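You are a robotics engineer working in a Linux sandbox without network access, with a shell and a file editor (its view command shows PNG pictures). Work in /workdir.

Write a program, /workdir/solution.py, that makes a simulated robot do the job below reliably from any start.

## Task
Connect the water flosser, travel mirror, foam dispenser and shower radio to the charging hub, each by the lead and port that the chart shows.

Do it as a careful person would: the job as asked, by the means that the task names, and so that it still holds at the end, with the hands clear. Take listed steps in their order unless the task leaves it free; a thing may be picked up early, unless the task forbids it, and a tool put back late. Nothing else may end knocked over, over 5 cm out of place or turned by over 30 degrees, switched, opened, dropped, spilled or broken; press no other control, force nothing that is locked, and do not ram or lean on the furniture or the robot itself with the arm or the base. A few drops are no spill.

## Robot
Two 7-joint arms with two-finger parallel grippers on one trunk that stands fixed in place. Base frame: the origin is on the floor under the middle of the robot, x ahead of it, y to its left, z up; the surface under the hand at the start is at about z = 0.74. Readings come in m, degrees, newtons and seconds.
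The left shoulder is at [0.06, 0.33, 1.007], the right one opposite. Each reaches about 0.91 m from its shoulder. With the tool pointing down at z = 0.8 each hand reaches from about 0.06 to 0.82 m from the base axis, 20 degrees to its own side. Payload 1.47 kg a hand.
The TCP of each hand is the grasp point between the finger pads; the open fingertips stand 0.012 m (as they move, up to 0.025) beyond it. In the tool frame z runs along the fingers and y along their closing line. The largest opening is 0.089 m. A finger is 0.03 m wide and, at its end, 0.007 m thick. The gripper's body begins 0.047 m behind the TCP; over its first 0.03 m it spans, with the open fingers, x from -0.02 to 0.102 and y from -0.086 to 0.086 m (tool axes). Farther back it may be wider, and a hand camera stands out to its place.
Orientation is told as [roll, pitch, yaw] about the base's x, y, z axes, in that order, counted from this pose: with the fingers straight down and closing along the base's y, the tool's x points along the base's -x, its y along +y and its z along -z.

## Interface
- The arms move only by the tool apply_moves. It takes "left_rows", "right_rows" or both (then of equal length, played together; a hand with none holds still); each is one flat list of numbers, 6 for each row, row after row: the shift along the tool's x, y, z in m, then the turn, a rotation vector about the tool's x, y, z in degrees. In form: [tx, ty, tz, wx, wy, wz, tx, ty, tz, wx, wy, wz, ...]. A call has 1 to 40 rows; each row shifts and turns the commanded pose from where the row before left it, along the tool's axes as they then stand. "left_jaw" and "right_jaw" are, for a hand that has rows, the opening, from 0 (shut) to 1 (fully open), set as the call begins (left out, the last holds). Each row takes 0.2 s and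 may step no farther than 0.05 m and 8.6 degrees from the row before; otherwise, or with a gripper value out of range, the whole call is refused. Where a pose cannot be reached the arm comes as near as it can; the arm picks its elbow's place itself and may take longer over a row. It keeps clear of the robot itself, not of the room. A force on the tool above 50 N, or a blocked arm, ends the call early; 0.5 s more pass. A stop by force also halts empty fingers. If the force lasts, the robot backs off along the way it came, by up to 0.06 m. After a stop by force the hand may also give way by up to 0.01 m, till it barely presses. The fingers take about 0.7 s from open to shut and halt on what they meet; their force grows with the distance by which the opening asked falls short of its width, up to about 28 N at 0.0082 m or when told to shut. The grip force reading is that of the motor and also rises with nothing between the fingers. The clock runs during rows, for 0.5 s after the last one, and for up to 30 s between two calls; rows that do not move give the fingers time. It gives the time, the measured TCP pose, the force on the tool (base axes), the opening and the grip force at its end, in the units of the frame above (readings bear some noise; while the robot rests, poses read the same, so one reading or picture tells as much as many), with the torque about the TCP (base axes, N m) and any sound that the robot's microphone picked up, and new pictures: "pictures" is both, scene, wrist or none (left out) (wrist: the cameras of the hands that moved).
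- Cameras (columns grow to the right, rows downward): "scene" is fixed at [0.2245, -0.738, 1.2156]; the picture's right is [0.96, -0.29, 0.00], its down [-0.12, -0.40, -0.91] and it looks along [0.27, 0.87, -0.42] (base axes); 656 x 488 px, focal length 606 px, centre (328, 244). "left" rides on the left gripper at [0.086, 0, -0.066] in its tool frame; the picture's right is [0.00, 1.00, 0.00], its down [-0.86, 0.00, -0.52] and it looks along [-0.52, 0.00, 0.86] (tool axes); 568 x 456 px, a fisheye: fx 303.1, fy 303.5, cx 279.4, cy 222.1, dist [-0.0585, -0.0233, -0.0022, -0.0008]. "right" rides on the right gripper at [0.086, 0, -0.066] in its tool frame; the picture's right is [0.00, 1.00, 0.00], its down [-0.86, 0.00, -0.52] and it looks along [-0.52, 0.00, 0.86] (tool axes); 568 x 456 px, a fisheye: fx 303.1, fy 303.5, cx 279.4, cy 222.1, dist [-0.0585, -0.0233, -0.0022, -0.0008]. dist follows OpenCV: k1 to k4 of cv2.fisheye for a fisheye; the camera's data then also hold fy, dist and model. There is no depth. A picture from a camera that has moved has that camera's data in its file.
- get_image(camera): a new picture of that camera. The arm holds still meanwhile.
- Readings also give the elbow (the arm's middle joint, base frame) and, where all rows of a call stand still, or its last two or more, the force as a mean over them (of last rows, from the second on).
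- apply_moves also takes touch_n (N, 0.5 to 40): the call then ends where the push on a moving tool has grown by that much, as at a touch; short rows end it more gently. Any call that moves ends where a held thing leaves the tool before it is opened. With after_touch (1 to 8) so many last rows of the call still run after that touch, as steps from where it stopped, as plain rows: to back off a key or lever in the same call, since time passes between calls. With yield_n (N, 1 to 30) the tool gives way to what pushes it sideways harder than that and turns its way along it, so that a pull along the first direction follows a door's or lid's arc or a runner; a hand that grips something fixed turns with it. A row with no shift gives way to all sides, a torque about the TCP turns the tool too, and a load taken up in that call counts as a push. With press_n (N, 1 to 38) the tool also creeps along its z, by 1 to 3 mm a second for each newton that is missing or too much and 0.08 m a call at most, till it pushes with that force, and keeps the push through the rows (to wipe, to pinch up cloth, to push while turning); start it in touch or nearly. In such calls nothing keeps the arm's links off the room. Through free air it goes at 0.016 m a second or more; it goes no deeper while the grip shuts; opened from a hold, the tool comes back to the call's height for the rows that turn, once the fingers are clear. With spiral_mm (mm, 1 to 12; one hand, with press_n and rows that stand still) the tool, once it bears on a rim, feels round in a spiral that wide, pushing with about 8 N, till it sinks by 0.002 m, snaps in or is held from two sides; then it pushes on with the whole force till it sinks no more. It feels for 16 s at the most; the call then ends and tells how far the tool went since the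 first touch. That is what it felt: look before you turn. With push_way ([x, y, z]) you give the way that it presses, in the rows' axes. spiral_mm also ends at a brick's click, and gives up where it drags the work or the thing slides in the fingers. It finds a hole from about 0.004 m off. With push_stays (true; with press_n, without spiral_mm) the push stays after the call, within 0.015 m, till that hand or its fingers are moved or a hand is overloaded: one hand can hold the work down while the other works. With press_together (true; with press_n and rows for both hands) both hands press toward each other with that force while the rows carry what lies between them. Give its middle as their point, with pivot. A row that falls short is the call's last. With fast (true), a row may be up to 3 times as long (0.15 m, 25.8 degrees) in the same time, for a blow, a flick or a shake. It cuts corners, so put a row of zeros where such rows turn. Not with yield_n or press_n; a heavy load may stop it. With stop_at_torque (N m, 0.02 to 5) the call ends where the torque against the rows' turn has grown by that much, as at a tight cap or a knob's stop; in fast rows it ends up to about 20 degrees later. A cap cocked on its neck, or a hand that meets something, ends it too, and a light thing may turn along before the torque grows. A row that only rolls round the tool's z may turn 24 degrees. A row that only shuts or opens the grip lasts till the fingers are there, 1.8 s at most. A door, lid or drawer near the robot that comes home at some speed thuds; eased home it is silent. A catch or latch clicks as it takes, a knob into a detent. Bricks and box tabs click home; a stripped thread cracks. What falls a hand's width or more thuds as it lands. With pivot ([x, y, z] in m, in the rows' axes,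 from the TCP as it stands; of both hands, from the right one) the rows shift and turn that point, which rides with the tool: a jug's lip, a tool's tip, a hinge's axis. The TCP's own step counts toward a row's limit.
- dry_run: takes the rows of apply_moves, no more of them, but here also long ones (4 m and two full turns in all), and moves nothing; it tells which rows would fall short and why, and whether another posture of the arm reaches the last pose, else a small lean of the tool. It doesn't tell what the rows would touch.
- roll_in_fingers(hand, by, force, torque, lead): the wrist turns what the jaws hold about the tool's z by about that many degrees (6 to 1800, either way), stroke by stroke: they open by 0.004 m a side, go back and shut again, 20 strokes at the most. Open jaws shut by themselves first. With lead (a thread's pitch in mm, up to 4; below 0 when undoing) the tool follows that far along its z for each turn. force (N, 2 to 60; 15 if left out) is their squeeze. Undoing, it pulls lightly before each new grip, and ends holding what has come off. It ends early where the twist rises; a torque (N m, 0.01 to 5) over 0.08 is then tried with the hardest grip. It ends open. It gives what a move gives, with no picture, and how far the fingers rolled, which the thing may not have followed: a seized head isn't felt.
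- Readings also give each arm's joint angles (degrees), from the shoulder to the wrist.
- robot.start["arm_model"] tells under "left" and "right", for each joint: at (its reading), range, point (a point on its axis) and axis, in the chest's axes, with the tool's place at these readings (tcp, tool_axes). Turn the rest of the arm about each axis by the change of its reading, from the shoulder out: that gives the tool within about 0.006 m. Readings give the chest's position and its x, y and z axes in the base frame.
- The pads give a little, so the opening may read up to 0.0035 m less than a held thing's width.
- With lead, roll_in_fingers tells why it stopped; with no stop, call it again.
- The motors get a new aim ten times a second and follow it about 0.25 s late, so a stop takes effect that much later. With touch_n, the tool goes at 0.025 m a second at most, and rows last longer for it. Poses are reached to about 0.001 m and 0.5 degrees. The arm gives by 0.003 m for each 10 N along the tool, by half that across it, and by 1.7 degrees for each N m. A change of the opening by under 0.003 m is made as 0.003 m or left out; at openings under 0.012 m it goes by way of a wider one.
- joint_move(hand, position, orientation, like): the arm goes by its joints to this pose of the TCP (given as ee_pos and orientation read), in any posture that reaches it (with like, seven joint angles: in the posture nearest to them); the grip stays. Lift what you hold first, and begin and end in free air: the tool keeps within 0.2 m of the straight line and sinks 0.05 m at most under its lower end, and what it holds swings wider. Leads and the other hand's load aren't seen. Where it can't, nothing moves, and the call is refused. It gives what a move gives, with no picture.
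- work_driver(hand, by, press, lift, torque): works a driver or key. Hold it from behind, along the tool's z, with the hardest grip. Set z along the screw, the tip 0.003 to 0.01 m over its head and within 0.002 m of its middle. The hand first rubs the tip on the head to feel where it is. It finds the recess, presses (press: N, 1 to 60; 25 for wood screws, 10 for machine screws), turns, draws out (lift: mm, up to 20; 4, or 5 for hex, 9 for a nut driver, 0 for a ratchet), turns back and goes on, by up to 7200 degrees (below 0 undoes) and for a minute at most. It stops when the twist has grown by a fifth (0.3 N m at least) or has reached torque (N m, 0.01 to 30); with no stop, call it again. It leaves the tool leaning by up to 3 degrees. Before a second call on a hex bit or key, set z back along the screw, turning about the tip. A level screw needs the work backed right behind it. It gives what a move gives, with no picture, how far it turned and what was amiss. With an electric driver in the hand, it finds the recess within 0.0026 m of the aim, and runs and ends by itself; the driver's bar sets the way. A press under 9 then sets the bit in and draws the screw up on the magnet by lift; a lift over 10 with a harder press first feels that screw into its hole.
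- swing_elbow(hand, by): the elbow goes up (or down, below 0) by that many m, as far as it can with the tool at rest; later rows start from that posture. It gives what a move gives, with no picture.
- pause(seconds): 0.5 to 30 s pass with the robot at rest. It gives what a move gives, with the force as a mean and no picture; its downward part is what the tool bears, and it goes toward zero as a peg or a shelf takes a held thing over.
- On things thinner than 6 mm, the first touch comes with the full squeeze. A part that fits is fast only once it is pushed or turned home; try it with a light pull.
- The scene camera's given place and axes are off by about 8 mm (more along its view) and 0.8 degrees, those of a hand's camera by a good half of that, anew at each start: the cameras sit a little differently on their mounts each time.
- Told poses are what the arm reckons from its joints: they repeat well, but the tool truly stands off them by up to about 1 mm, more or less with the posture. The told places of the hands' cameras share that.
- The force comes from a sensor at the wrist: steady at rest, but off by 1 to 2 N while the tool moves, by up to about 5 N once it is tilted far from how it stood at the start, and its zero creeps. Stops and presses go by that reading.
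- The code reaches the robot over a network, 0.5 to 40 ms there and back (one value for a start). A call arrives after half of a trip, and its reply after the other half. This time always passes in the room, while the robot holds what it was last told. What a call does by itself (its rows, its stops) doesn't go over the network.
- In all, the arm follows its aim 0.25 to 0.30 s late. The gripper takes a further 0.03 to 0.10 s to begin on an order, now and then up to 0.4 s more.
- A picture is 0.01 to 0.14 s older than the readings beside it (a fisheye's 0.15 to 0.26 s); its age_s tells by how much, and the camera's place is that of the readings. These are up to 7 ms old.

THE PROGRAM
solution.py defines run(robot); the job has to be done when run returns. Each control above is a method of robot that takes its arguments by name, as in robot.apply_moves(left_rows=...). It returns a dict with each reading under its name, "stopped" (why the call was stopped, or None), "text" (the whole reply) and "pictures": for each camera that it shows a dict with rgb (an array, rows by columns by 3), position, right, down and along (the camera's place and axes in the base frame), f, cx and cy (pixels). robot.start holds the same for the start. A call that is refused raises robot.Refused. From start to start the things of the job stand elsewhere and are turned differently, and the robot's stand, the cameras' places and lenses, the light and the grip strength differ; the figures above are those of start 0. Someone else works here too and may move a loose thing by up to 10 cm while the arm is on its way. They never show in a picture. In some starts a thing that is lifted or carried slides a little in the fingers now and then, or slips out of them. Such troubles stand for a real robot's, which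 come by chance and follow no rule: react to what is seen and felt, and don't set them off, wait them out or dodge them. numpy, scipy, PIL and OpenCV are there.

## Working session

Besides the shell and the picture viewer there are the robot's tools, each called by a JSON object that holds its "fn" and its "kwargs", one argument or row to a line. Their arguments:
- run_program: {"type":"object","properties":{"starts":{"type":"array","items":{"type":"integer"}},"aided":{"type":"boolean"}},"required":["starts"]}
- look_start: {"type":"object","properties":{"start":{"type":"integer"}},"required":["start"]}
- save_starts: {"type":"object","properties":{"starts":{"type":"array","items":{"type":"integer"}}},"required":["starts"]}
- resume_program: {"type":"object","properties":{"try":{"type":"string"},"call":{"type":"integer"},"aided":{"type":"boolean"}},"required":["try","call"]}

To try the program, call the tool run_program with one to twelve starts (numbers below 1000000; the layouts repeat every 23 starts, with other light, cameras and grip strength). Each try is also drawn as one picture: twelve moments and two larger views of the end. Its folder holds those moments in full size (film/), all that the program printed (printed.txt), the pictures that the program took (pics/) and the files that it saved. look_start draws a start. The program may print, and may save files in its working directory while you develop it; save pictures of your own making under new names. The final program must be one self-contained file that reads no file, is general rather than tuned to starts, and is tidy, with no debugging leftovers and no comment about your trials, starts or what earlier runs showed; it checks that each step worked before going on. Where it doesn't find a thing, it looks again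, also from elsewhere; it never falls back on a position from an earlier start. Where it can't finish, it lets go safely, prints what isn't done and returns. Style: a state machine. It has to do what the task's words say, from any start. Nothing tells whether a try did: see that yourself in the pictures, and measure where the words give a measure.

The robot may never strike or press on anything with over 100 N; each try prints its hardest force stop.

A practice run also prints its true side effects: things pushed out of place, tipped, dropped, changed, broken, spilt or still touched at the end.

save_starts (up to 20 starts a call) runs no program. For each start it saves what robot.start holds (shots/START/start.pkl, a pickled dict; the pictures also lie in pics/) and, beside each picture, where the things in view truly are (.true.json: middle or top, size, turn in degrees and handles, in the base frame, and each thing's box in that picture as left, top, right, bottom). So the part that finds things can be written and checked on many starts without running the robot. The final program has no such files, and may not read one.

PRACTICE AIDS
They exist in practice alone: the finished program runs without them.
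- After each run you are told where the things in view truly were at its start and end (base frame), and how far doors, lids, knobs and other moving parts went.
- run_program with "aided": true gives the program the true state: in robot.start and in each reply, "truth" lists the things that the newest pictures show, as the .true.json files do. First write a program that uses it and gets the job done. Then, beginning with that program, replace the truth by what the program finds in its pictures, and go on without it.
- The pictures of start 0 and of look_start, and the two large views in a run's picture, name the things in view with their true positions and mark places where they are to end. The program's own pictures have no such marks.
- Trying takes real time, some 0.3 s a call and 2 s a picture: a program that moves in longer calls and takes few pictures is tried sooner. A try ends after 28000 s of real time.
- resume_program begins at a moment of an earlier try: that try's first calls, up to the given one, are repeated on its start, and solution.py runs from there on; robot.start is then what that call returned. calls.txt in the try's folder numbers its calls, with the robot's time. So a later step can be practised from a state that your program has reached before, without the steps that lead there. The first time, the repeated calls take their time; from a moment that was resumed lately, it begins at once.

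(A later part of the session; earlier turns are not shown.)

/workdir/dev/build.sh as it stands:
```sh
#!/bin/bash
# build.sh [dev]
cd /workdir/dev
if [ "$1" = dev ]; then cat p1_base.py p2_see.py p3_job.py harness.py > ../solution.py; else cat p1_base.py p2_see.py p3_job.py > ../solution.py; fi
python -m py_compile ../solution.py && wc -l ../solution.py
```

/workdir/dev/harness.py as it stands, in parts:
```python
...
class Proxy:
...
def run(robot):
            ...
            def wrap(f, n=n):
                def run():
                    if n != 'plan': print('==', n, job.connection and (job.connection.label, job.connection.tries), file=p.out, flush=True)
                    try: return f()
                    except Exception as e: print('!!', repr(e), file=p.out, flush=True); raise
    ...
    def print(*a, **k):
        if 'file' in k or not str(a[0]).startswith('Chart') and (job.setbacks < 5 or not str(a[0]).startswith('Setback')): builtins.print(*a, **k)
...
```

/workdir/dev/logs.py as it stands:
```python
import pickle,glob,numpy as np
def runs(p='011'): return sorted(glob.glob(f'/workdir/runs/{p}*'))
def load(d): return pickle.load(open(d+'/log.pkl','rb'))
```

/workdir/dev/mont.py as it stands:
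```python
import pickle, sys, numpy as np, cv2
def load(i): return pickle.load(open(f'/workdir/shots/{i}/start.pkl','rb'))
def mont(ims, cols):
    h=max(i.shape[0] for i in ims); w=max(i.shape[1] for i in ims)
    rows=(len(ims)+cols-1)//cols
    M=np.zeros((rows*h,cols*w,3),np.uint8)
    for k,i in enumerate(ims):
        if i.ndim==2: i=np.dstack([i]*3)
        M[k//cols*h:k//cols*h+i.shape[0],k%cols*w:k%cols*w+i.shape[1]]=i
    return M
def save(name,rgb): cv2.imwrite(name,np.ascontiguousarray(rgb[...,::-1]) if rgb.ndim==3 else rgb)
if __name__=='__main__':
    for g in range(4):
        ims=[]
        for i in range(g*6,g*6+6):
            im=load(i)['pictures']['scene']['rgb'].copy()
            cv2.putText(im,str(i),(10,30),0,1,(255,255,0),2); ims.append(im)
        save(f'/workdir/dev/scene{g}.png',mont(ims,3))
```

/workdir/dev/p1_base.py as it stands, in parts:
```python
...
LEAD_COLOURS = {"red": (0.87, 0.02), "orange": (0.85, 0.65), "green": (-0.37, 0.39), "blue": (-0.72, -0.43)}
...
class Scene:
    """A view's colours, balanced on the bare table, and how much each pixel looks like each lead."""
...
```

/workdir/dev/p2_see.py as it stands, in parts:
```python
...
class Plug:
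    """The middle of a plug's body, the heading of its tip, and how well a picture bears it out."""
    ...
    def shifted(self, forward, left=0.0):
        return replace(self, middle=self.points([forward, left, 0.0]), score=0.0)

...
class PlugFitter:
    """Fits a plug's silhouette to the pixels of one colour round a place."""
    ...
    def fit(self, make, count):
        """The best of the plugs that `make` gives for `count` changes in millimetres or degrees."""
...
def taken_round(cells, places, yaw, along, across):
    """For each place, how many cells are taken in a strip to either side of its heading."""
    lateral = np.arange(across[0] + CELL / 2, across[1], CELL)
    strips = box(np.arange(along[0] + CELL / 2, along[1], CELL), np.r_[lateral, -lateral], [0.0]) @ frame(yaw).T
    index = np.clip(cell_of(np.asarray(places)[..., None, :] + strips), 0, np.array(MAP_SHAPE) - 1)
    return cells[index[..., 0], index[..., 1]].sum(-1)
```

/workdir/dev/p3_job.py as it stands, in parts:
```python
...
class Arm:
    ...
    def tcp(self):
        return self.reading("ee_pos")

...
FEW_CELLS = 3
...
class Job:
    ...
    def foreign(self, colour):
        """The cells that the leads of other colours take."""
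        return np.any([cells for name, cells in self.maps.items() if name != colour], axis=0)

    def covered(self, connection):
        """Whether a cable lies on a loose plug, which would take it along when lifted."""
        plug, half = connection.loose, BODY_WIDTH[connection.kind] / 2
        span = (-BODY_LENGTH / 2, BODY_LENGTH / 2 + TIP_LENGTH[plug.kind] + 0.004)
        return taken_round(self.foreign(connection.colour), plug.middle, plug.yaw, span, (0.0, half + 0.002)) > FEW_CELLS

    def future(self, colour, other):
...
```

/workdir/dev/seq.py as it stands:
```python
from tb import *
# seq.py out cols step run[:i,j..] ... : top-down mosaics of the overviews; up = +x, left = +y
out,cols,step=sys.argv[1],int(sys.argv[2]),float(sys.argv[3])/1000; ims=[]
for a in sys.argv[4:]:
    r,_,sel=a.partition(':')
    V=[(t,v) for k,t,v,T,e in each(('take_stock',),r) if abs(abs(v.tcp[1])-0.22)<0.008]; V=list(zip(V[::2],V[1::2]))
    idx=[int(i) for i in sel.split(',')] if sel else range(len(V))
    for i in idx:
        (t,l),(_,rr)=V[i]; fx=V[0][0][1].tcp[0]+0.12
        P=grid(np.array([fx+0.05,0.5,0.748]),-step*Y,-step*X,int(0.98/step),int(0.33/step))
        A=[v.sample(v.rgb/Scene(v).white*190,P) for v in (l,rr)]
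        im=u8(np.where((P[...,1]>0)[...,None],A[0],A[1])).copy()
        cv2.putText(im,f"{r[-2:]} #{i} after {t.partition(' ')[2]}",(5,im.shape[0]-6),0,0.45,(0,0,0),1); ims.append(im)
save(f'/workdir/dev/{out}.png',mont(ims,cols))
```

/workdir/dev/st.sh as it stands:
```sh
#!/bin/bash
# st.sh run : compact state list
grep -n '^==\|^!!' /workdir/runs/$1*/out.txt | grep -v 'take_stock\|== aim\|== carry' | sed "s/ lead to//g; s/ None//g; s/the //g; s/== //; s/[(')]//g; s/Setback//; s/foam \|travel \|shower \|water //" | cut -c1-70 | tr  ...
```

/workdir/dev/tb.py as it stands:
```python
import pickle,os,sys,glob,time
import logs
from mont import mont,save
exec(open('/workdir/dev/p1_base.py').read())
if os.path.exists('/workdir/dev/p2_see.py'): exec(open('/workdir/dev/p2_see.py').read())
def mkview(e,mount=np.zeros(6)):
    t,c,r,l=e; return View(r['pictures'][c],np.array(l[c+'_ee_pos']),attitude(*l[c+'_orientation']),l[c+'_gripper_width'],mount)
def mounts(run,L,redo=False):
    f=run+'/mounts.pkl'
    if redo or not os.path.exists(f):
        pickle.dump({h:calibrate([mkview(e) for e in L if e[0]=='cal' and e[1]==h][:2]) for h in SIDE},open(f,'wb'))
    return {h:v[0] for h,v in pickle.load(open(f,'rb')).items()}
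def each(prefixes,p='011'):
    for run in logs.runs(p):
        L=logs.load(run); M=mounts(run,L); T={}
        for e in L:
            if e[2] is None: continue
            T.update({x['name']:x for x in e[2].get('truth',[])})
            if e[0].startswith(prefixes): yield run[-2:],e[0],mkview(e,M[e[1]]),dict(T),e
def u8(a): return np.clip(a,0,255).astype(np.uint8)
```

View /workdir/dev/a.png

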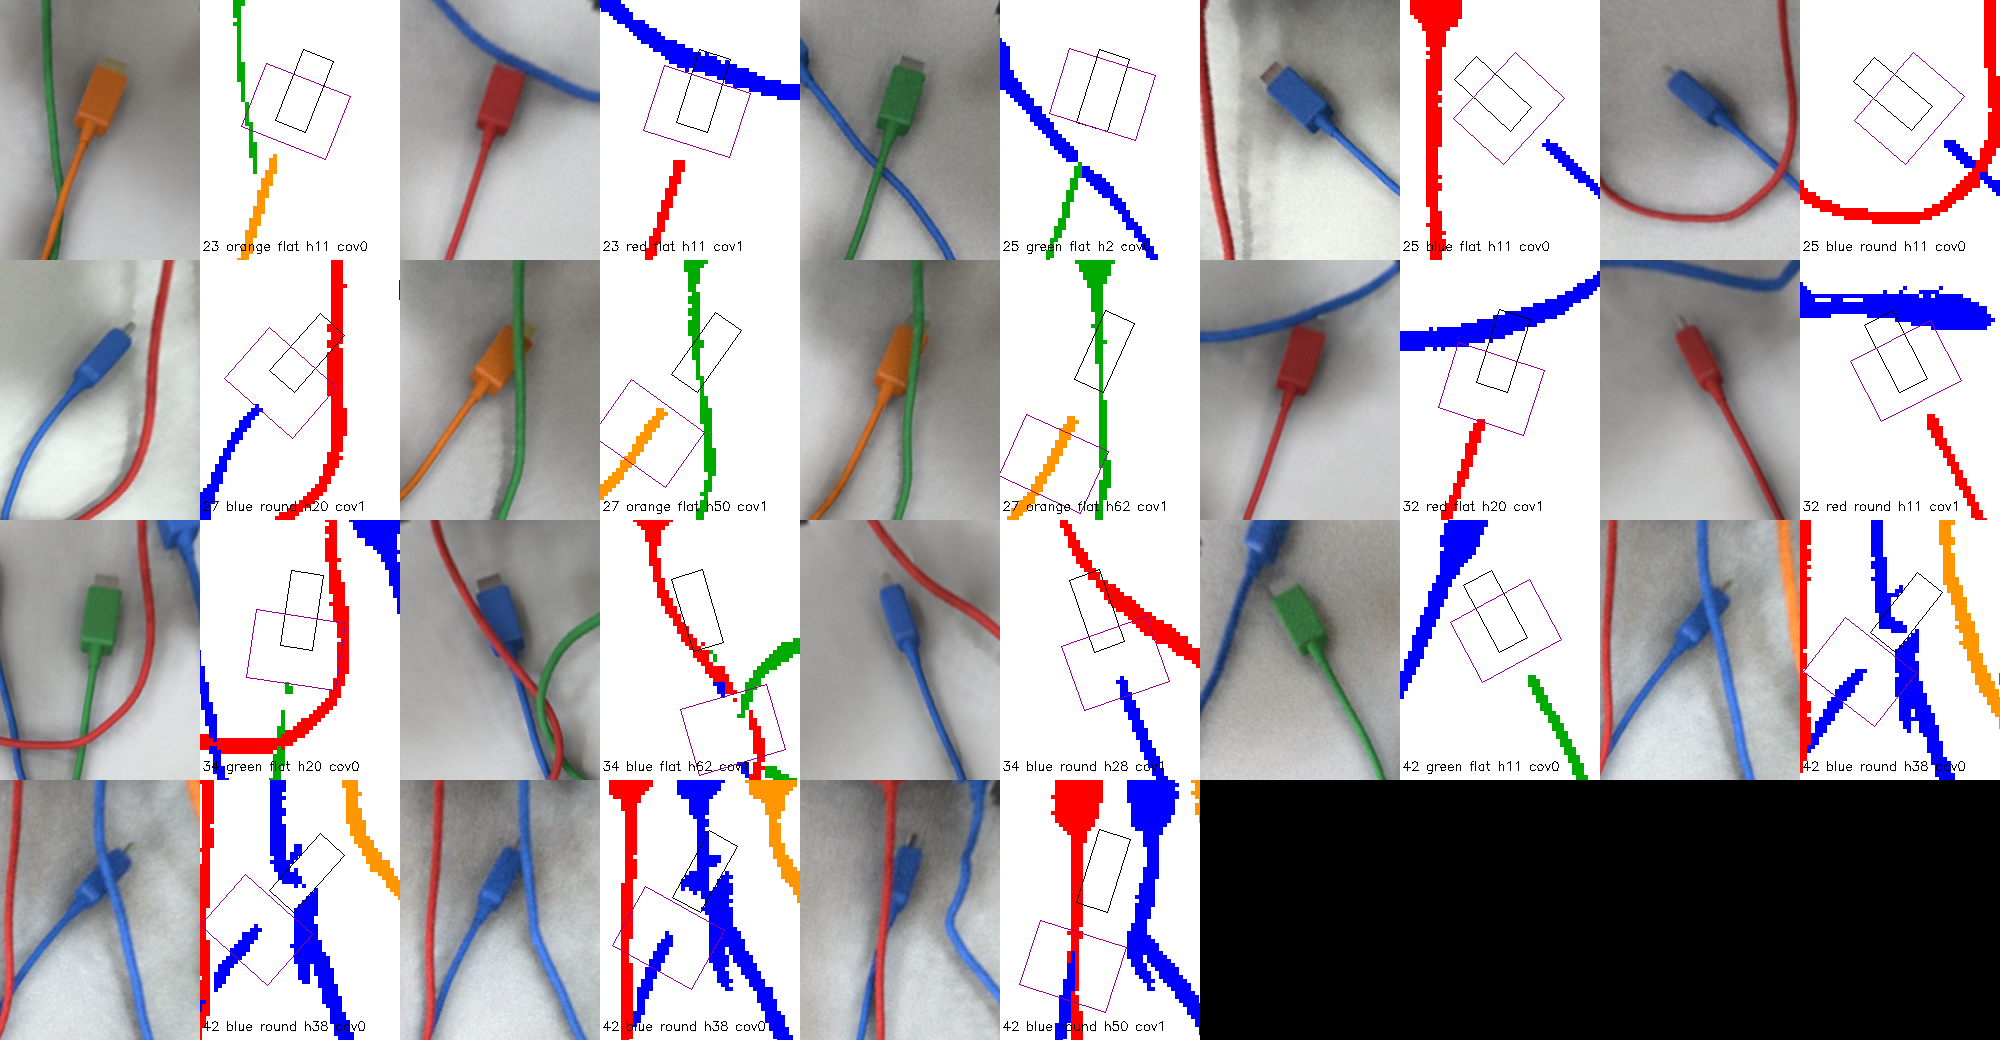

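```bash
cd /workdir/dev; python - <<'EOF'
s=open('p3_job.py').read()
s=s.replace('''        return taken_round(self.foreign(connection.colour), plug.middle, plug.yaw, span, (0.0, half + 0.002)) > FEW_CELLS
''','''        return taken_round(self.foreign(None), plug.middle, plug.yaw, span, (0.0, half + 0.002)) > FEW_CELLS
''')
open('p3_job.py','w').write(s)
s=open('harness.py').read()
s=s.replace("(job.connection.label, job.connection.tries)","(job.connection.label, job.connection.tries, job.connection.moves) + ((round(job.hold * 1000), 'lift' if job.may_lift else 'low') if n == 'lay_down' else ())")
open('harness.py','w').write(s)
EOF
./build.sh dev; python -m pyflakes ../solution.py 2>/dev/null | head; python -c "import ast;ast.parse(open('/workdir/solution.py').read())"
```

```text
1379 ../solution.py
```

{"fn": "run_program", "kwargs": {
  "starts": [23,27,32,42],
  "aided": true
}}

```text
start 23: the program ran to its end; ended at 712 s after 526 calls; force stops 0; side effects: none; picture: runs/014_start23/film.png
truly, at the start (base frame, m): blue lead middle [0.424, 0.164, 0.744]; blue flat plug middle [0.527, 0.121, 0.745], turned -98.0 degrees; blue round plug middle [0.542, 0.224, 0.746], turned -98.0 degrees; red lead middle [0.379, 0.311, 0.743]; red flat plug middle [0.471, 0.227, 0.745], turned -108.0 degrees; red round plug middle [0.503, 0.326, 0.746], turned -108.0 degrees; green lead middle [0.448, -0.126, 0.744]; green flat plug middle [0.519, -0.023, 0.745], turned -60.0 degrees; green round plug middle [0.572, -0.113, 0.746], turned -60.0 degrees; orange lead middle [0.392, -0.192, 0.743]; orange flat plug middle [0.515, -0.179, 0.745], turned -110.0 degrees; orange round plug middle [0.482, -0.279, 0.746], turned -109.0 degrees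; shower radio middle [0.655, -0.23, 0.798], turned -101.0 degrees; foam dispenser middle [0.667, -0.106, 0.815], turned -87.0 degrees; travel mirror middle [0.669, 0.225, 0.835], turned -90.0 degrees; water flosser middle [0.664, 0.344, 0.835], turned -91.0 degrees
truly, at the end (base frame, m): blue lead middle [0.519, 0.194, 0.755]; blue flat plug middle [0.605, 0.061, 0.768], turned -91.0 degrees; blue round plug middle [0.605, 0.344, 0.768], turned -90.0 degrees; red lead middle [0.493, 0.161, 0.753]; red flat plug middle [0.604, 0.097, 0.767], turned -91.0 degrees; red round plug middle [0.605, 0.225, 0.768], turned -90.0 degrees; green lead middle [0.493, -0.058, 0.753]; green flat plug middle [0.605, -0.011, 0.768], turned -90.0 degrees; green round plug middle [0.604, -0.105, 0.768], turned -90.0 degrees; orange lead middle [0.51, -0.103, 0.754]; orange flat plug middle [0.605, 0.024, 0.768], turned -88.0 degrees; orange round plug middle [0.606, -0.23, 0.768], turned -90.0 degrees; water flosser middle [0.67, 0.344, 0.835], turned -90.0 degrees; travel mirror middle [0.67, 0.225, 0.835], turned -90.0 degrees; shower radio middle [0.67, -0.23, 0.798], turned -90.0 degrees; foam dispenser middle [0.67, -0.105, 0.815], turned -90.0 degrees
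Done: all four leads are plugged in at both ends.
tries [1, 1, 1, 1, 1, 1, 1, 1] setbacks 0 real 776

start 27: the program ran to its end; ended at 931 s after 656 calls; force stops 0; side effects: none; picture: runs/014_start27/film.png
truly, at the start (base frame, m): blue lead middle [0.486, 0.149, 0.743]; blue flat plug middle [0.555, 0.046, 0.745], turned -122.0 degrees; blue round plug middle [0.61, 0.134, 0.746], turned -122.0 degrees; red lead middle [0.526, 0.361, 0.743]; red flat plug middle [0.627, 0.288, 0.745], turned -101.0 degrees; red round plug middle [0.647, 0.39, 0.746], turned -101.0 degrees; green lead middle [0.538, -0.026, 0.744]; green flat plug middle [0.645, 0.052, 0.745], turned -88.0 degrees; green round plug middle [0.649, -0.052, 0.746], turned -88.0 degrees; orange lead middle [0.519, -0.114, 0.743]; orange flat plug middle [0.642, -0.137, 0.745], turned -126.0 degrees; orange round plug middle [0.581, -0.222, 0.746], turned -126.0 degrees; travel mirror middle [0.766, 0.243, 0.835], turned -86.0 degrees; charging hub middle [0.749, 0.06, 0.763], turned -87.0 degrees; water flosser middle [0.749, 0.371, 0.835], turned -88.0 degrees
truly, at the end (base frame, m): blue lead middle [0.621, 0.223, 0.757]; blue flat plug middle [0.705, 0.078, 0.768], turned -91.0 degrees; blue round plug middle [0.706, 0.371, 0.768], turned -89.0 degrees; red lead middle [0.594, 0.18, 0.753]; red flat plug middle [0.705, 0.113, 0.768], turned -90.0 degrees; red round plug middle [0.706, 0.243, 0.768], turned -90.0 degrees; green lead middle [0.595, -0.077, 0.753]; green flat plug middle [0.705, 0.005, 0.768], turned -90.0 degrees; green round plug middle [0.702, -0.126, 0.768], turned -93.0 degrees; orange lead middle [0.624, -0.111, 0.761]; orange flat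 plug middle [0.705, 0.042, 0.768], turned -90.0 degrees; orange round plug middle [0.706, -0.263, 0.768], turned -89.0 degrees; water flosser middle [0.77, 0.371, 0.835], turned -90.0 degrees; shower radio middle [0.77, -0.263, 0.798], turned -90.0 degrees; travel mirror middle [0.77, 0.243, 0.835], turned -90.0 degrees
Done: all four leads are plugged in at both ends.
tries [1, 1, 1, 1, 1, 1, 1, 1] setbacks 0 real 943

start 32: the program ran to its end; ended at 728 s after 518 calls; force stops 0; side effects: none; picture: runs/014_start32/film.png
truly, at the start (base frame, m): blue lead middle [0.548, -0.001, 0.745]; blue flat plug middle [0.665, -0.039, 0.745], turned -82.0 degrees; blue round plug middle [0.651, 0.064, 0.746], turned -82.0 degrees; red lead middle [0.486, 0.146, 0.743]; red flat plug middle [0.577, 0.061, 0.745], turned -108.0 degrees; red round plug middle [0.61, 0.16, 0.746], turned -108.0 degrees; green lead middle [0.538, -0.145, 0.743]; green flat plug middle [0.662, -0.13, 0.745], turned -108.0 degrees; green round plug middle [0.63, -0.229, 0.746], turned -108.0 degrees; orange lead middle [0.46, -0.315, 0.742]; orange flat plug middle [0.578, -0.275, 0.745], turned -96.0 degrees; orange round plug middle [0.567, -0.379, 0.746], turned -96.0 degrees; shower radio middle [0.75, -0.36, 0.798], turned -87.0 degrees; foam dispenser middle [0.768, -0.214, 0.815], turned -88.0 degrees; charging hub middle [0.758, -0.043, 0.763], turned -88.0 degrees
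truly, at the end (base frame, m): blue lead middle [0.619, 0.118, 0.755]; blue flat plug middle [0.705, -0.024, 0.768], turned -91.0 degrees; blue round plug middle [0.705, 0.258, 0.768], turned -89.0 degrees; red lead middle [0.594, 0.06, 0.754]; red flat plug middle [0.705, 0.011, 0.768], turned -90.0 degrees; red round plug middle [0.706, 0.116, 0.768], turned -90.0 degrees; green lead middle [0.594, -0.157, 0.752]; green flat plug middle [0.705, -0.096, 0.768], turned -90.0 degrees; green round plug middle [0.705, -0.214, 0.768], turned -90.0 degrees; orange lead middle [0.623, -0.21, 0.759]; orange flat plug middle [0.705, -0.061, 0.768], turned -89.0 degrees; orange round plug middle [0.706, -0.36, 0.768], turned -90.0 degrees; shower radio middle [0.77, -0.36, 0.798], turned -90.0 degrees; water flosser middle [0.77, 0.258, 0.835], turned -90.0 degrees; foam dispenser middle [0.77, -0.213, 0.815], turned -90.0 degrees
Done: all four leads are plugged in at both ends.
tries [2, 2, 1, 1, 1, 1, 1, 1] setbacks 0 real 783

start 42: the program ran to its end; ended at 723 s after 512 calls; force stops 0; side effects: none; picture: runs/014_start42/film.png
truly, at the start (base frame, m): blue lead middle [0.454, 0.1, 0.744]; blue flat plug middle [0.537, 0.004, 0.745], turned -113.0 degrees; blue round plug middle [0.58, 0.11, 0.746], turned -112.0 degrees; red lead middle [0.493, 0.44, 0.743]; red flat plug middle [0.593, 0.367, 0.745], turned -101.0 degrees; red round plug middle [0.614, 0.469, 0.746], turned -101.0 degrees; green lead middle [0.449, -0.012, 0.743]; green flat plug middle [0.535, 0.094, 0.745], turned -61.0 degrees; green round plug middle [0.574, -0.042, 0.746], turned -76.0 degrees; orange lead middle [0.45, -0.219, 0.743]; orange flat plug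 middle [0.555, -0.153, 0.745], turned -83.0 degrees; orange round plug middle [0.569, -0.257, 0.746], turned -83.0 degrees; foam dispenser middle [0.693, -0.053, 0.815], turned -88.0 degrees; water flosser middle [0.699, 0.393, 0.835], turned -87.0 degrees; travel mirror middle [0.719, 0.275, 0.835], turned -90.0 degrees; shower radio middle [0.705, -0.19, 0.798], turned -93.0 degrees
truly, at the end (base frame, m): blue lead middle [0.563, 0.259, 0.758]; blue flat plug middle [0.655, 0.124, 0.768], turned -91.0 degrees; blue round plug middle [0.656, 0.394, 0.768], turned -90.0 degrees; red lead middle [0.544, 0.222, 0.752]; red flat plug middle [0.655, 0.16, 0.768], turned -90.0 degrees; red round plug middle [0.656, 0.275, 0.768], turned -90.0 degrees; green lead middle [0.544, 0.001, 0.752]; green flat plug middle [0.655, 0.052, 0.768], turned -90.0 degrees; green round plug middle [0.656, -0.053, 0.768], turned -90.0 degrees; orange lead middle [0.564, -0.051, 0.758]; orange flat plug middle [0.655, 0.087, 0.768], turned -88.0 degrees; orange round plug middle [0.655, -0.189, 0.768], turned -90.0 degrees; water flosser middle [0.72, 0.394, 0.835], turned -90.0 degrees; travel mirror middle [0.72, 0.275, 0.835], turned -90.0 degrees; shower radio middle [0.72, -0.189, 0.798], turned -90.0 degrees
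Done: all four leads are plugged in at both ends.
tries [1, 1, 1, 1, 1, 1, 1, 1] setbacks 0 real 781
```

```bash
cd /workdir/dev; for r in 23 27 32 42; do ./st.sh 014_start$r; done; grep 'PIC.*take_stock' ../runs/014_start27/out.txt | awk 'NR%2==0' | cut -c1-110; python seq.py a 3 1.5 014_start27
```

```text
1:prepare;18:survey;34:read_chart;39:seat;52:seat;66:seat;80:seat;94:seat;122:grasp green port 4, 1, 0;139:insert green port 4, 1, 0;172:grasp green dispenser, 1, 0;189:insert green dispenser, 1, 0;220:grasp orange port 3, 1, 0;238:insert orange port 3, 1, 0;275:grasp orange radio, 1, 0;292:insert orange radio, 1, 0;318:grasp red port 1, 0, 1;328:lay_down red port 1, 0, 1, 28, low;347:grasp red mirror, 0, 1;359:lay_down red mirror, 0, 1, 11, lift;381:grasp blue port 2, 1, 0;398:insert blue port 2, 1, 0;428:grasp blue flosser, 1, 0;446:insert blue flosser, 1, 0;477:grasp red port 1, 1, 1;495:insert red port 1, 1, 1;528:grasp red mirror, 1, 1;546:insert red mirror, 1, 1;567:finish green dispenser, 1, 0;
1:prepare;18:survey;34:read_chart;39:seat;52:seat;66:seat;80:seat;94:seat;123:grasp blue flosser, 0, 1;135:lay_down blue flosser, 0, 1, 11, lift;157:grasp red port 1, 1, 0;175:insert red port 1, 1, 0;209:grasp red mirror, 1, 0;227:insert red mirror, 1, 0;255:grasp orange port 3, 0, 1;267:lay_down orange port 3, 0, 1, 11, lift;286:grasp green port 4, 1, 0;303:insert green port 4, 1, 0;332:grasp green dispenser, 1, 0;349:insert green dispenser, 1, 0;372:recheck green dispenser, 1, 0;395:grasp blue port 2, 1, 0;413:insert blue port 2, 1, 0;434:recheck green dispenser, 1, 0;460:grasp blue flosser, 1, 1;478:insert blue flosser, 1, 1;504:recheck blue flosser, 1, 1;522:recheck green dispenser, 1, 0;550:grasp orange port 3, 1, 1;568:insert orange port 3, 1, 1;588:recheck blue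 flosser, 1, 1;606:recheck green dispenser, 1, 0;638:grasp orange radio, 1, 0;655:insert orange radio, 1, 0;676:recheck blue flosser, 1, 1;694:recheck green dispenser, 1, 0;712:finish green dispenser, 1, 0;
1:prepare;18:survey;34:read_chart;39:seat;52:seat;66:seat;80:seat;94:seat;126:grasp green port 4, 1, 0;143:insert green port 4, 1, 0;172:grasp green dispenser, 1, 0;189:insert green dispenser, 1, 0;215:grasp blue port 2, 1, 0;232:insert blue port 2, 1, 0;261:grasp blue flosser, 1, 0;279:insert blue flosser, 1, 0;306:grasp orange port 3, 1, 0;324:insert orange port 3, 1, 0;361:grasp orange radio, 1, 0;378:insert orange radio, 1, 0;405:grasp red port 1, 1, 0;415:lay_down red port 1, 1, 0, 20, low;434:grasp red port 1, 2, 0;452:insert red port 1, 2, 0;483:grasp red mirror, 1, 0;493:lay_down red mirror, 1, 0, 62, low;520:grasp red mirror, 2, 0;538:insert red mirror, 2, 0;559:finish green dispenser, 1, 0;
1:prepare;18:survey;34:read_chart;39:seat;52:seat;66:seat;80:seat;94:seat;125:grasp red port 1, 1, 0;143:insert red port 1, 1, 0;175:grasp red mirror, 1, 0;193:insert red mirror, 1, 0;215:grasp blue port 2, 0, 1;227:lay_down blue port 2, 0, 1, 11, lift;246:grasp blue flosser, 0, 1;258:lay_down blue flosser, 0, 1, 11, lift;282:grasp blue port 2, 1, 1;300:insert blue port 2, 1, 1;327:grasp blue flosser, 1, 1;345:insert blue flosser, 1, 1;370:grasp green port 4, 1, 0;387:insert green port 4, 1, 0;414:grasp green dispenser, 1, 0;431:insert green dispenser, 1, 0;460:grasp orange port 3, 1, 0;478:insert orange port 3, 1, 0;513:grasp orange radio, 1, 0;530:insert orange radio, 1, 0;551:finish green dispenser, 1, 0;
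   PIC 20 take_stock.look_over_table right None
   PIC 24 take_stock.look_over_table blue round right ([0.611, 0.151, 0.746], -18.0, 90)
   PIC 30 take_stock.look_over_table red flat right ([0.705, 0.113, 0.768], 0.0, 90)
   PIC 36 take_stock.look_over_table red round right ([0.706, 0.243, 0.768], 0.0, 90)
   PIC 40 take_stock.look_over_table orange flat right ([0.642, -0.162, 0.745], -32.0, 90)
   PIC 46 take_stock.look_over_table green flat right ([0.705, 0.005, 0.768], 0.0, 90)
   PIC 52 take_stock.look_over_table green round right ([0.702, -0.127, 0.768], -1.0, 91)
   PIC 56 take_stock.look_over_table green round right ([0.702, -0.127, 0.768], -1.0, 91)
   PIC 62 take_stock.look_over_table blue flat right ([0.705, 0.077, 0.768], 0.0, 90)
   PIC 66 take_stock.look_over_table green round right ([0.702, -0.127, 0.768], -1.0, 91)
   PIC 72 take_stock.look_over_table blue round right ([0.706, 0.371, 0.768], 1.0, 90)
   PIC 76 take_stock.look_over_table blue round right ([0.706, 0.371, 0.768], 1.0, 90)
   PIC 80 take_stock.look_over_table green round right ([0.702, -0.127, 0.768], -1.0, 91)
   PIC 86 take_stock.look_over_table orange flat right ([0.705, 0.042, 0.768], 0.0, 90)
   PIC 90 take_stock.look_over_table blue round right ([0.706, 0.371, 0.768], 1.0, 90)
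   PIC 94 take_stock.look_over_table green round right ([0.702, -0.126, 0.768], -3.0, 90)
   PIC 100 take_stock.look_over_table orange round right ([0.706, -0.263, 0.768], 1.0, 90)
   PIC 104 take_stock.look_over_table blue round right ([0.706, 0.371, 0.768], 1.0, 90)
   PIC 108 take_stock.look_over_table green round right ([0.702, -0.126, 0.768], -3.0, 91)
```

View /workdir/dev/a.png

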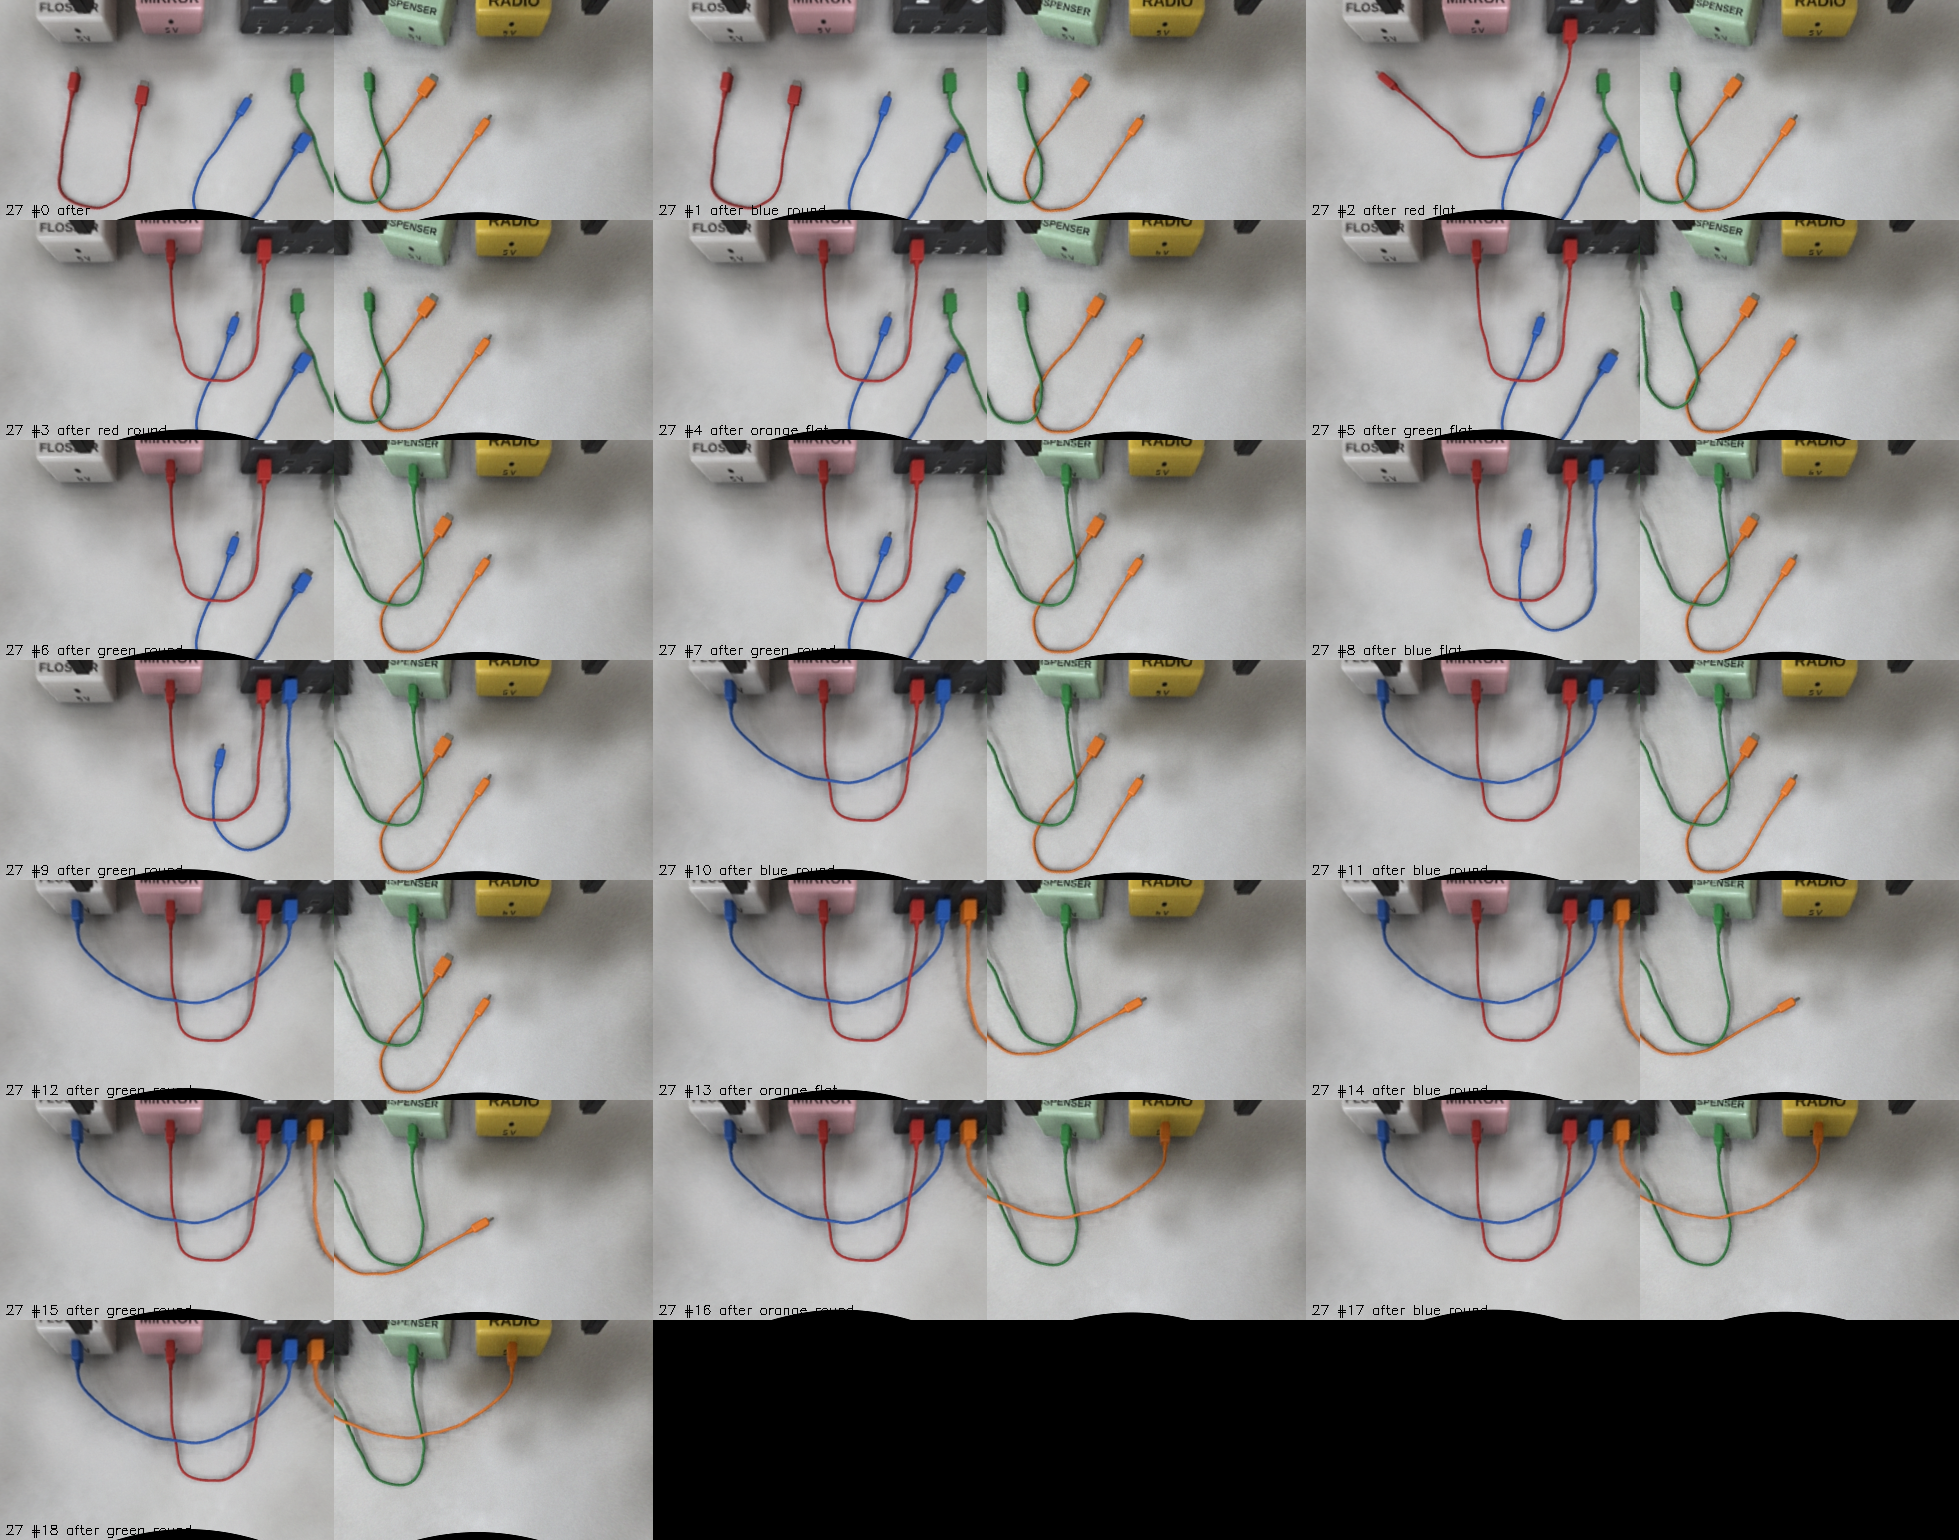

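```bash
cd /workdir/dev; f=../runs/014_start27/out.txt; sed -n 80,94p $f | cut -c1-170; sed -n 349,364p $f | cut -c1-150; tail -1 $f; cat > t1.py <<'EOF'
from tb import *
for k,t,v,T,e in each(('',),'014_start27'):
    d=[x for x in e[2].get('truth',[]) if x['name']=='foam dispenser']
    if d and (not 'p' in dir() or p!=(d[0]['centre'],d[0]['yaw'])): p=(d[0]['centre'],d[0]['yaw']); print(t,p)
for k,t,v,T,e in each(('take_stock',),'014_start27'): 
    S=Scene(v) if 'orange round' in t else None
    if S is None: continue
    for c in LEAD_COLOURS:
        for kind in ('flat','round'):
            tr=T[f'{c} {kind} plug']; m=np.array(tr['centre'])
            if m[1]*v.tcp[1]<0: continue
            ex=Plug(kind,m,0.0); pl=PlugFitter(S,c,m).fit(lambda ch: ex.shifted(*0.001*ch),2); print(c,kind,round(pl.score,2),((pl.middle-m)*1000).round(1)[:2],end='; ')
    print()
EOF
python t1.py
```

```text
== seat None
116.2 seat.take.park l [0.5303, 0.2395, 0.9595] [-0.2, -15.2, -0.1] F [0.3, 0.4, 0.5] w 0.0528  
118.5 seat.take.park.take_posture l [0.4602, 0.42, 1.0] [0.1, -14.9, 0.0] F [0.2, -0.1, 0.6] w 0.0528  
122.0 seat.measure.travel.move r [0.6548, -0.1225, 0.8424] [-0.2, -14.9, 0.0] F [-0.3, -0.3, 0.4] w 0.0528  
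123.3 seat.measure.rest r [0.6549, -0.1221, 0.8425] [-0.1, -15.0, 0.0] F [0.0, -0.6, 0.5] w 0.0528  
   PIC 15 seat.measure right None
124.7 seat.move r [0.6636, -0.1216, 0.8253] [-0.1, -15.0, 0.0] F [-0.2, -0.4, 0.3] w 0.0488  
127.0 seat.move r [0.6638, -0.1208, 0.7844] [0.2, -15.1, -0.1] F [0.0, -0.5, 0.4] w 0.0488  
130.8 seat.feel r [0.6866, -0.12, 0.7849] [0.1, -15.0, -0.2] F [-2.4, 0.2, 0.9] w 0.0488 stopped in row 16 (right hand): the force on the tool changed by as much as was a
131.6 seat.shift.move r [0.6674, -0.1209, 0.7852] [0.1, -15.1, -0.2] F [0.0, -0.5, 0.6] w 0.0488  
132.5 seat.measure.travel.move r [0.6671, -0.1214, 0.8304] [0.2, -15.0, -0.3] F [-0.2, -0.3, 0.2] w 0.0488  
133.7 seat.measure.travel.move r [0.6572, -0.1216, 0.8429] [0.1, -15.0, 0.0] F [-0.3, -0.3, 0.3] w 0.0528  
135.1 seat.measure.rest r [0.6572, -0.1214, 0.8429] [0.1, -15.0, 0.0] F [-0.1, -0.1, 0.0] w 0.0528  
   PIC 16 seat.measure right None
== seat None
== insert ('green lead to the foam dispenser', 1, 0)
458.5 insert.press green round r [0.667, -0.1236, 0.7909] [0.1, -14.7, 0.5] F [-0.4, -0.7, -0.1] w 0.0128  
459.9 insert.press green round r [0.6696, -0.1231, 0.791] [-0.2, -15.1, 0.1] F [-0.4, -0.7, -0.1] w 0.0128  
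461.3 insert.press green round r [0.6722, -0.1236, 0.791] [0.3, -15.3, 0.5] F [-0.1, -0.9, -0.2] w 0.0128  
462.6 insert.press green round r [0.6757, -0.1233, 0.791] [0.1, -14.7, 0.0] F [-0.2, -0.6, 0.0] w 0.0128  
464.0 insert.press green round r [0.6786, -0.1238, 0.7912] [-0.1, -14.9, 0.3] F [-0.4, -0.3, 0.1] w 0.0128  
465.3 insert.press green round r [0.6794, -0.1236, 0.7914] [-0.2, -14.7, 0.3] F [-5.5, -1.8, 2.0] w 0.0128  
466.7 insert.press green round r [0.6797, -0.1235, 0.7914] [-0.2, -14.7, 0.1] F [-13.5, -3.6, 4.5] w 0.0128  
468.1 insert.press green round r [0.6798, -0.1238, 0.7914] [0.2, -14.6, 0.4] F [-17.8, -5.0, 5.1] w 0.0128  
469.4 insert.press green round r [0.6811, -0.1239, 0.7914] [0.0, -14.6, 0.3] F [-22.5, -4.8, 5.8] w 0.0131  
470.8 insert.press green round r [0.6904, -0.127, 0.7903] [0.0, -15.6, 0.2] F [-7.0, -2.5, -1.7] w 0.0131  ['heard: snap']
472.7 insert.press green round r [0.6907, -0.1271, 0.7905] [-0.1, -15.2, 0.4] F [-4.2, -1.8, 1.7] w 0.0131  
474.3 insert.let_go.rest green round r [0.6907, -0.1271, 0.7905] [-0.1, -15.2, 0.4] F [-0.1, -0.6, 0.1] w 0.0221  
475.5 insert.let_go.shift.move green round r [0.6913, -0.1265, 0.8215] [-0.1, -15.2, 0.4] F [-0.4, -0.8, -0.1] w 0.0221  
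== take_stock ('green lead to the foam dispenser', 1, 0)
477.4 take_stock.look_over_table.park green round r [0.5291, -0.1283, 0.9581] [0.2, -15.5, 0.4] F [-0.1, -0.5, 0.1] w 0.0221  
faces {'charging hub': ([0.72, 0.0588, 0.768], 0.2), 'water flosser': ([0.7061, 0.3712, 0.768], 0.2), 'travel mirror': ([0.7195, 0.2424, 0.768], 0.2), 'foam dispenser': ([0.7066, -0.1234, 0.768], 0.2), 'shower radio': ([0.7191, -0.2629, 0.768], 0.2)} real 942.7308695316315
survey ([0.755, -0.134, 0.815], -105.0)
seat.measure ([0.762, -0.134, 0.815], -102.0)
take_stock.look_over_table green round ([0.767, -0.13, 0.815], -94.0)
red flat 0.92 [3.1 1.4]; red round 0.94 [1.  0.3]; orange flat 0.91 [3.5 0.6]; green flat 0.95 [3.8 2.5]; blue flat 0.91 [1.  0.8]; blue round 0.84 [0.6 1.4]; 
orange round 0.93 [-2.6 -0.5]; green round 0.91 [-0.7 -0.3]; 
```

```bash
cd /workdir/dev; for r in 014_start27 014_start23 013_start27 013_start34; do grep 'seat.feel' ../runs/$r/out.txt | cut -c1-125; done; grep -h '^faces' ../runs/01[34]*/out.txt | grep -o '(\[0\.[0-9]*' | tr -d '([' | paste - - - - -; grep -n 'stopped' ../runs/014_start27/calls.txt | head -5 | cut -c1-300
```

```text
72.3 seat.feel l [0.7, 0.0578, 0.791] [0.1, -14.7, -0.1] F [-3.0, 0.6, 1.3] w 0.0621 stopped in row 26 (left hand): the force
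91.5 seat.feel l [0.6861, 0.3693, 0.7851] [0.0, -14.7, 0.1] F [0.0, 0.3, 0.3] w 0.0488 stopped in row 17 (left hand): the for
110.2 seat.feel l [0.6995, 0.2396, 0.7846] [0.3, -14.9, -0.1] F [-0.7, 0.1, 0.2] w 0.0488 stopped in row 16 (left hand): the 
130.8 seat.feel r [0.6866, -0.12, 0.7849] [0.1, -15.0, -0.2] F [-2.4, 0.2, 0.9] w 0.0488 stopped in row 16 (right hand): the 
152.2 seat.feel r [0.6991, -0.2579, 0.7852] [-0.1, -14.9, -0.2] F [-1.9, -0.7, 0.7] w 0.0488 stopped in row 20 (right hand): 
72.5 seat.feel l [0.6004, 0.0462, 0.7907] [-0.2, -15.0, 0.0] F [-2.4, -0.7, 0.8] w 0.0619 stopped in row 28 (left hand): the 
91.7 seat.feel l [0.5948, 0.344, 0.7857] [0.1, -14.7, -0.2] F [-0.2, 0.0, 0.1] w 0.0489 stopped in row 15 (left hand): the fo
109.9 seat.feel l [0.5999, 0.2259, 0.7846] [-0.2, -14.4, 0.1] F [-1.4, 0.5, 1.5] w 0.0489 stopped in row 17 (left hand): the 
131.0 seat.feel r [0.5998, -0.1081, 0.7853] [0.0, -14.5, 0.2] F [-1.5, 0.5, -0.1] w 0.0489 stopped in row 17 (right hand): th
150.7 seat.feel r [0.5997, -0.2217, 0.785] [-0.3, -14.7, -0.1] F [-2.3, -0.8, -0.2] w 0.0491 stopped in row 22 (right hand): 
73.1 seat.feel l [0.7002, 0.0568, 0.7859] [0.1, -14.9, -0.1] F [-2.0, -0.5, 0.8] w 0.0621 stopped in row 25 (left hand): the 
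94.6 seat.feel l [0.6996, 0.3684, 0.7862] [0.0, -14.6, 0.0] F [-1.7, -0.6, 1.2] w 0.0488 stopped in row 25 (left hand): the f
114.7 seat.feel l [0.6996, 0.2403, 0.7843] [0.4, -14.6, 0.0] F [-0.8, 0.0, 0.4] w 0.0488 stopped in row 16 (left hand): the f
136.0 seat.feel r [0.6992, -0.1213, 0.785] [-0.4, -14.8, -0.2] F [-0.7, -0.1, 0.6] w 0.0488 stopped in row 22 (right hand): t
155.9 seat.feel r [0.6996, -0.2565, 0.7855] [0.2, -14.5, -0.1] F [-1.3, -0.3, 0.9] w 0.0488 stopped in row 20 (right hand): t
68.8 seat.feel l [0.6997, 0.1027, 0.7855] [0.1, -14.5, 0.0] F [-3.1, -0.1, 1.1] w 0.0616 stopped in row 23 (left hand): the f
87.8 seat.feel l [0.6996, 0.4149, 0.7857] [0.1, -14.4, 0.0] F [-1.0, -0.3, 0.4] w 0.0496 stopped in row 18 (left hand): the f
106.9 seat.feel l [0.6992, 0.2578, 0.7862] [-0.2, -14.9, 0.1] F [-2.2, -0.9, 1.0] w 0.0396 stopped in row 19 (left hand): the
127.1 seat.feel r [0.7001, -0.0739, 0.7852] [-0.3, -15.0, 0.0] F [0.4, 0.6, 0.3] w 0.0488 stopped in row 22 (right hand): the
148.6 seat.feel r [0.7003, -0.208, 0.7864] [-0.1, -14.7, 0.0] F [-0.9, 0.8, 0.6] w 0.0488 stopped in row 25 (right hand): the
0.6198	0.6204	0.6198	0.6195	0.6695
0.6698	0.671	0.6701	0.67	0.7202
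0.7196	0.7196	0.7192	0.7196	0.7195
0.7205	0.72	0.7197	0.7197	0.7196
0.7192	0.7201	0.7203	0.669	0.6687
0.6693	0.6691	0.6148	0.6199	0.6204
0.6198	0.6197	0.72	0.7061	0.7195
0.7066	0.7191	0.7199	0.7195	0.7205
0.7196	0.7197	0.6697	0.6691	0.6692
0.6693	0.6694			
```

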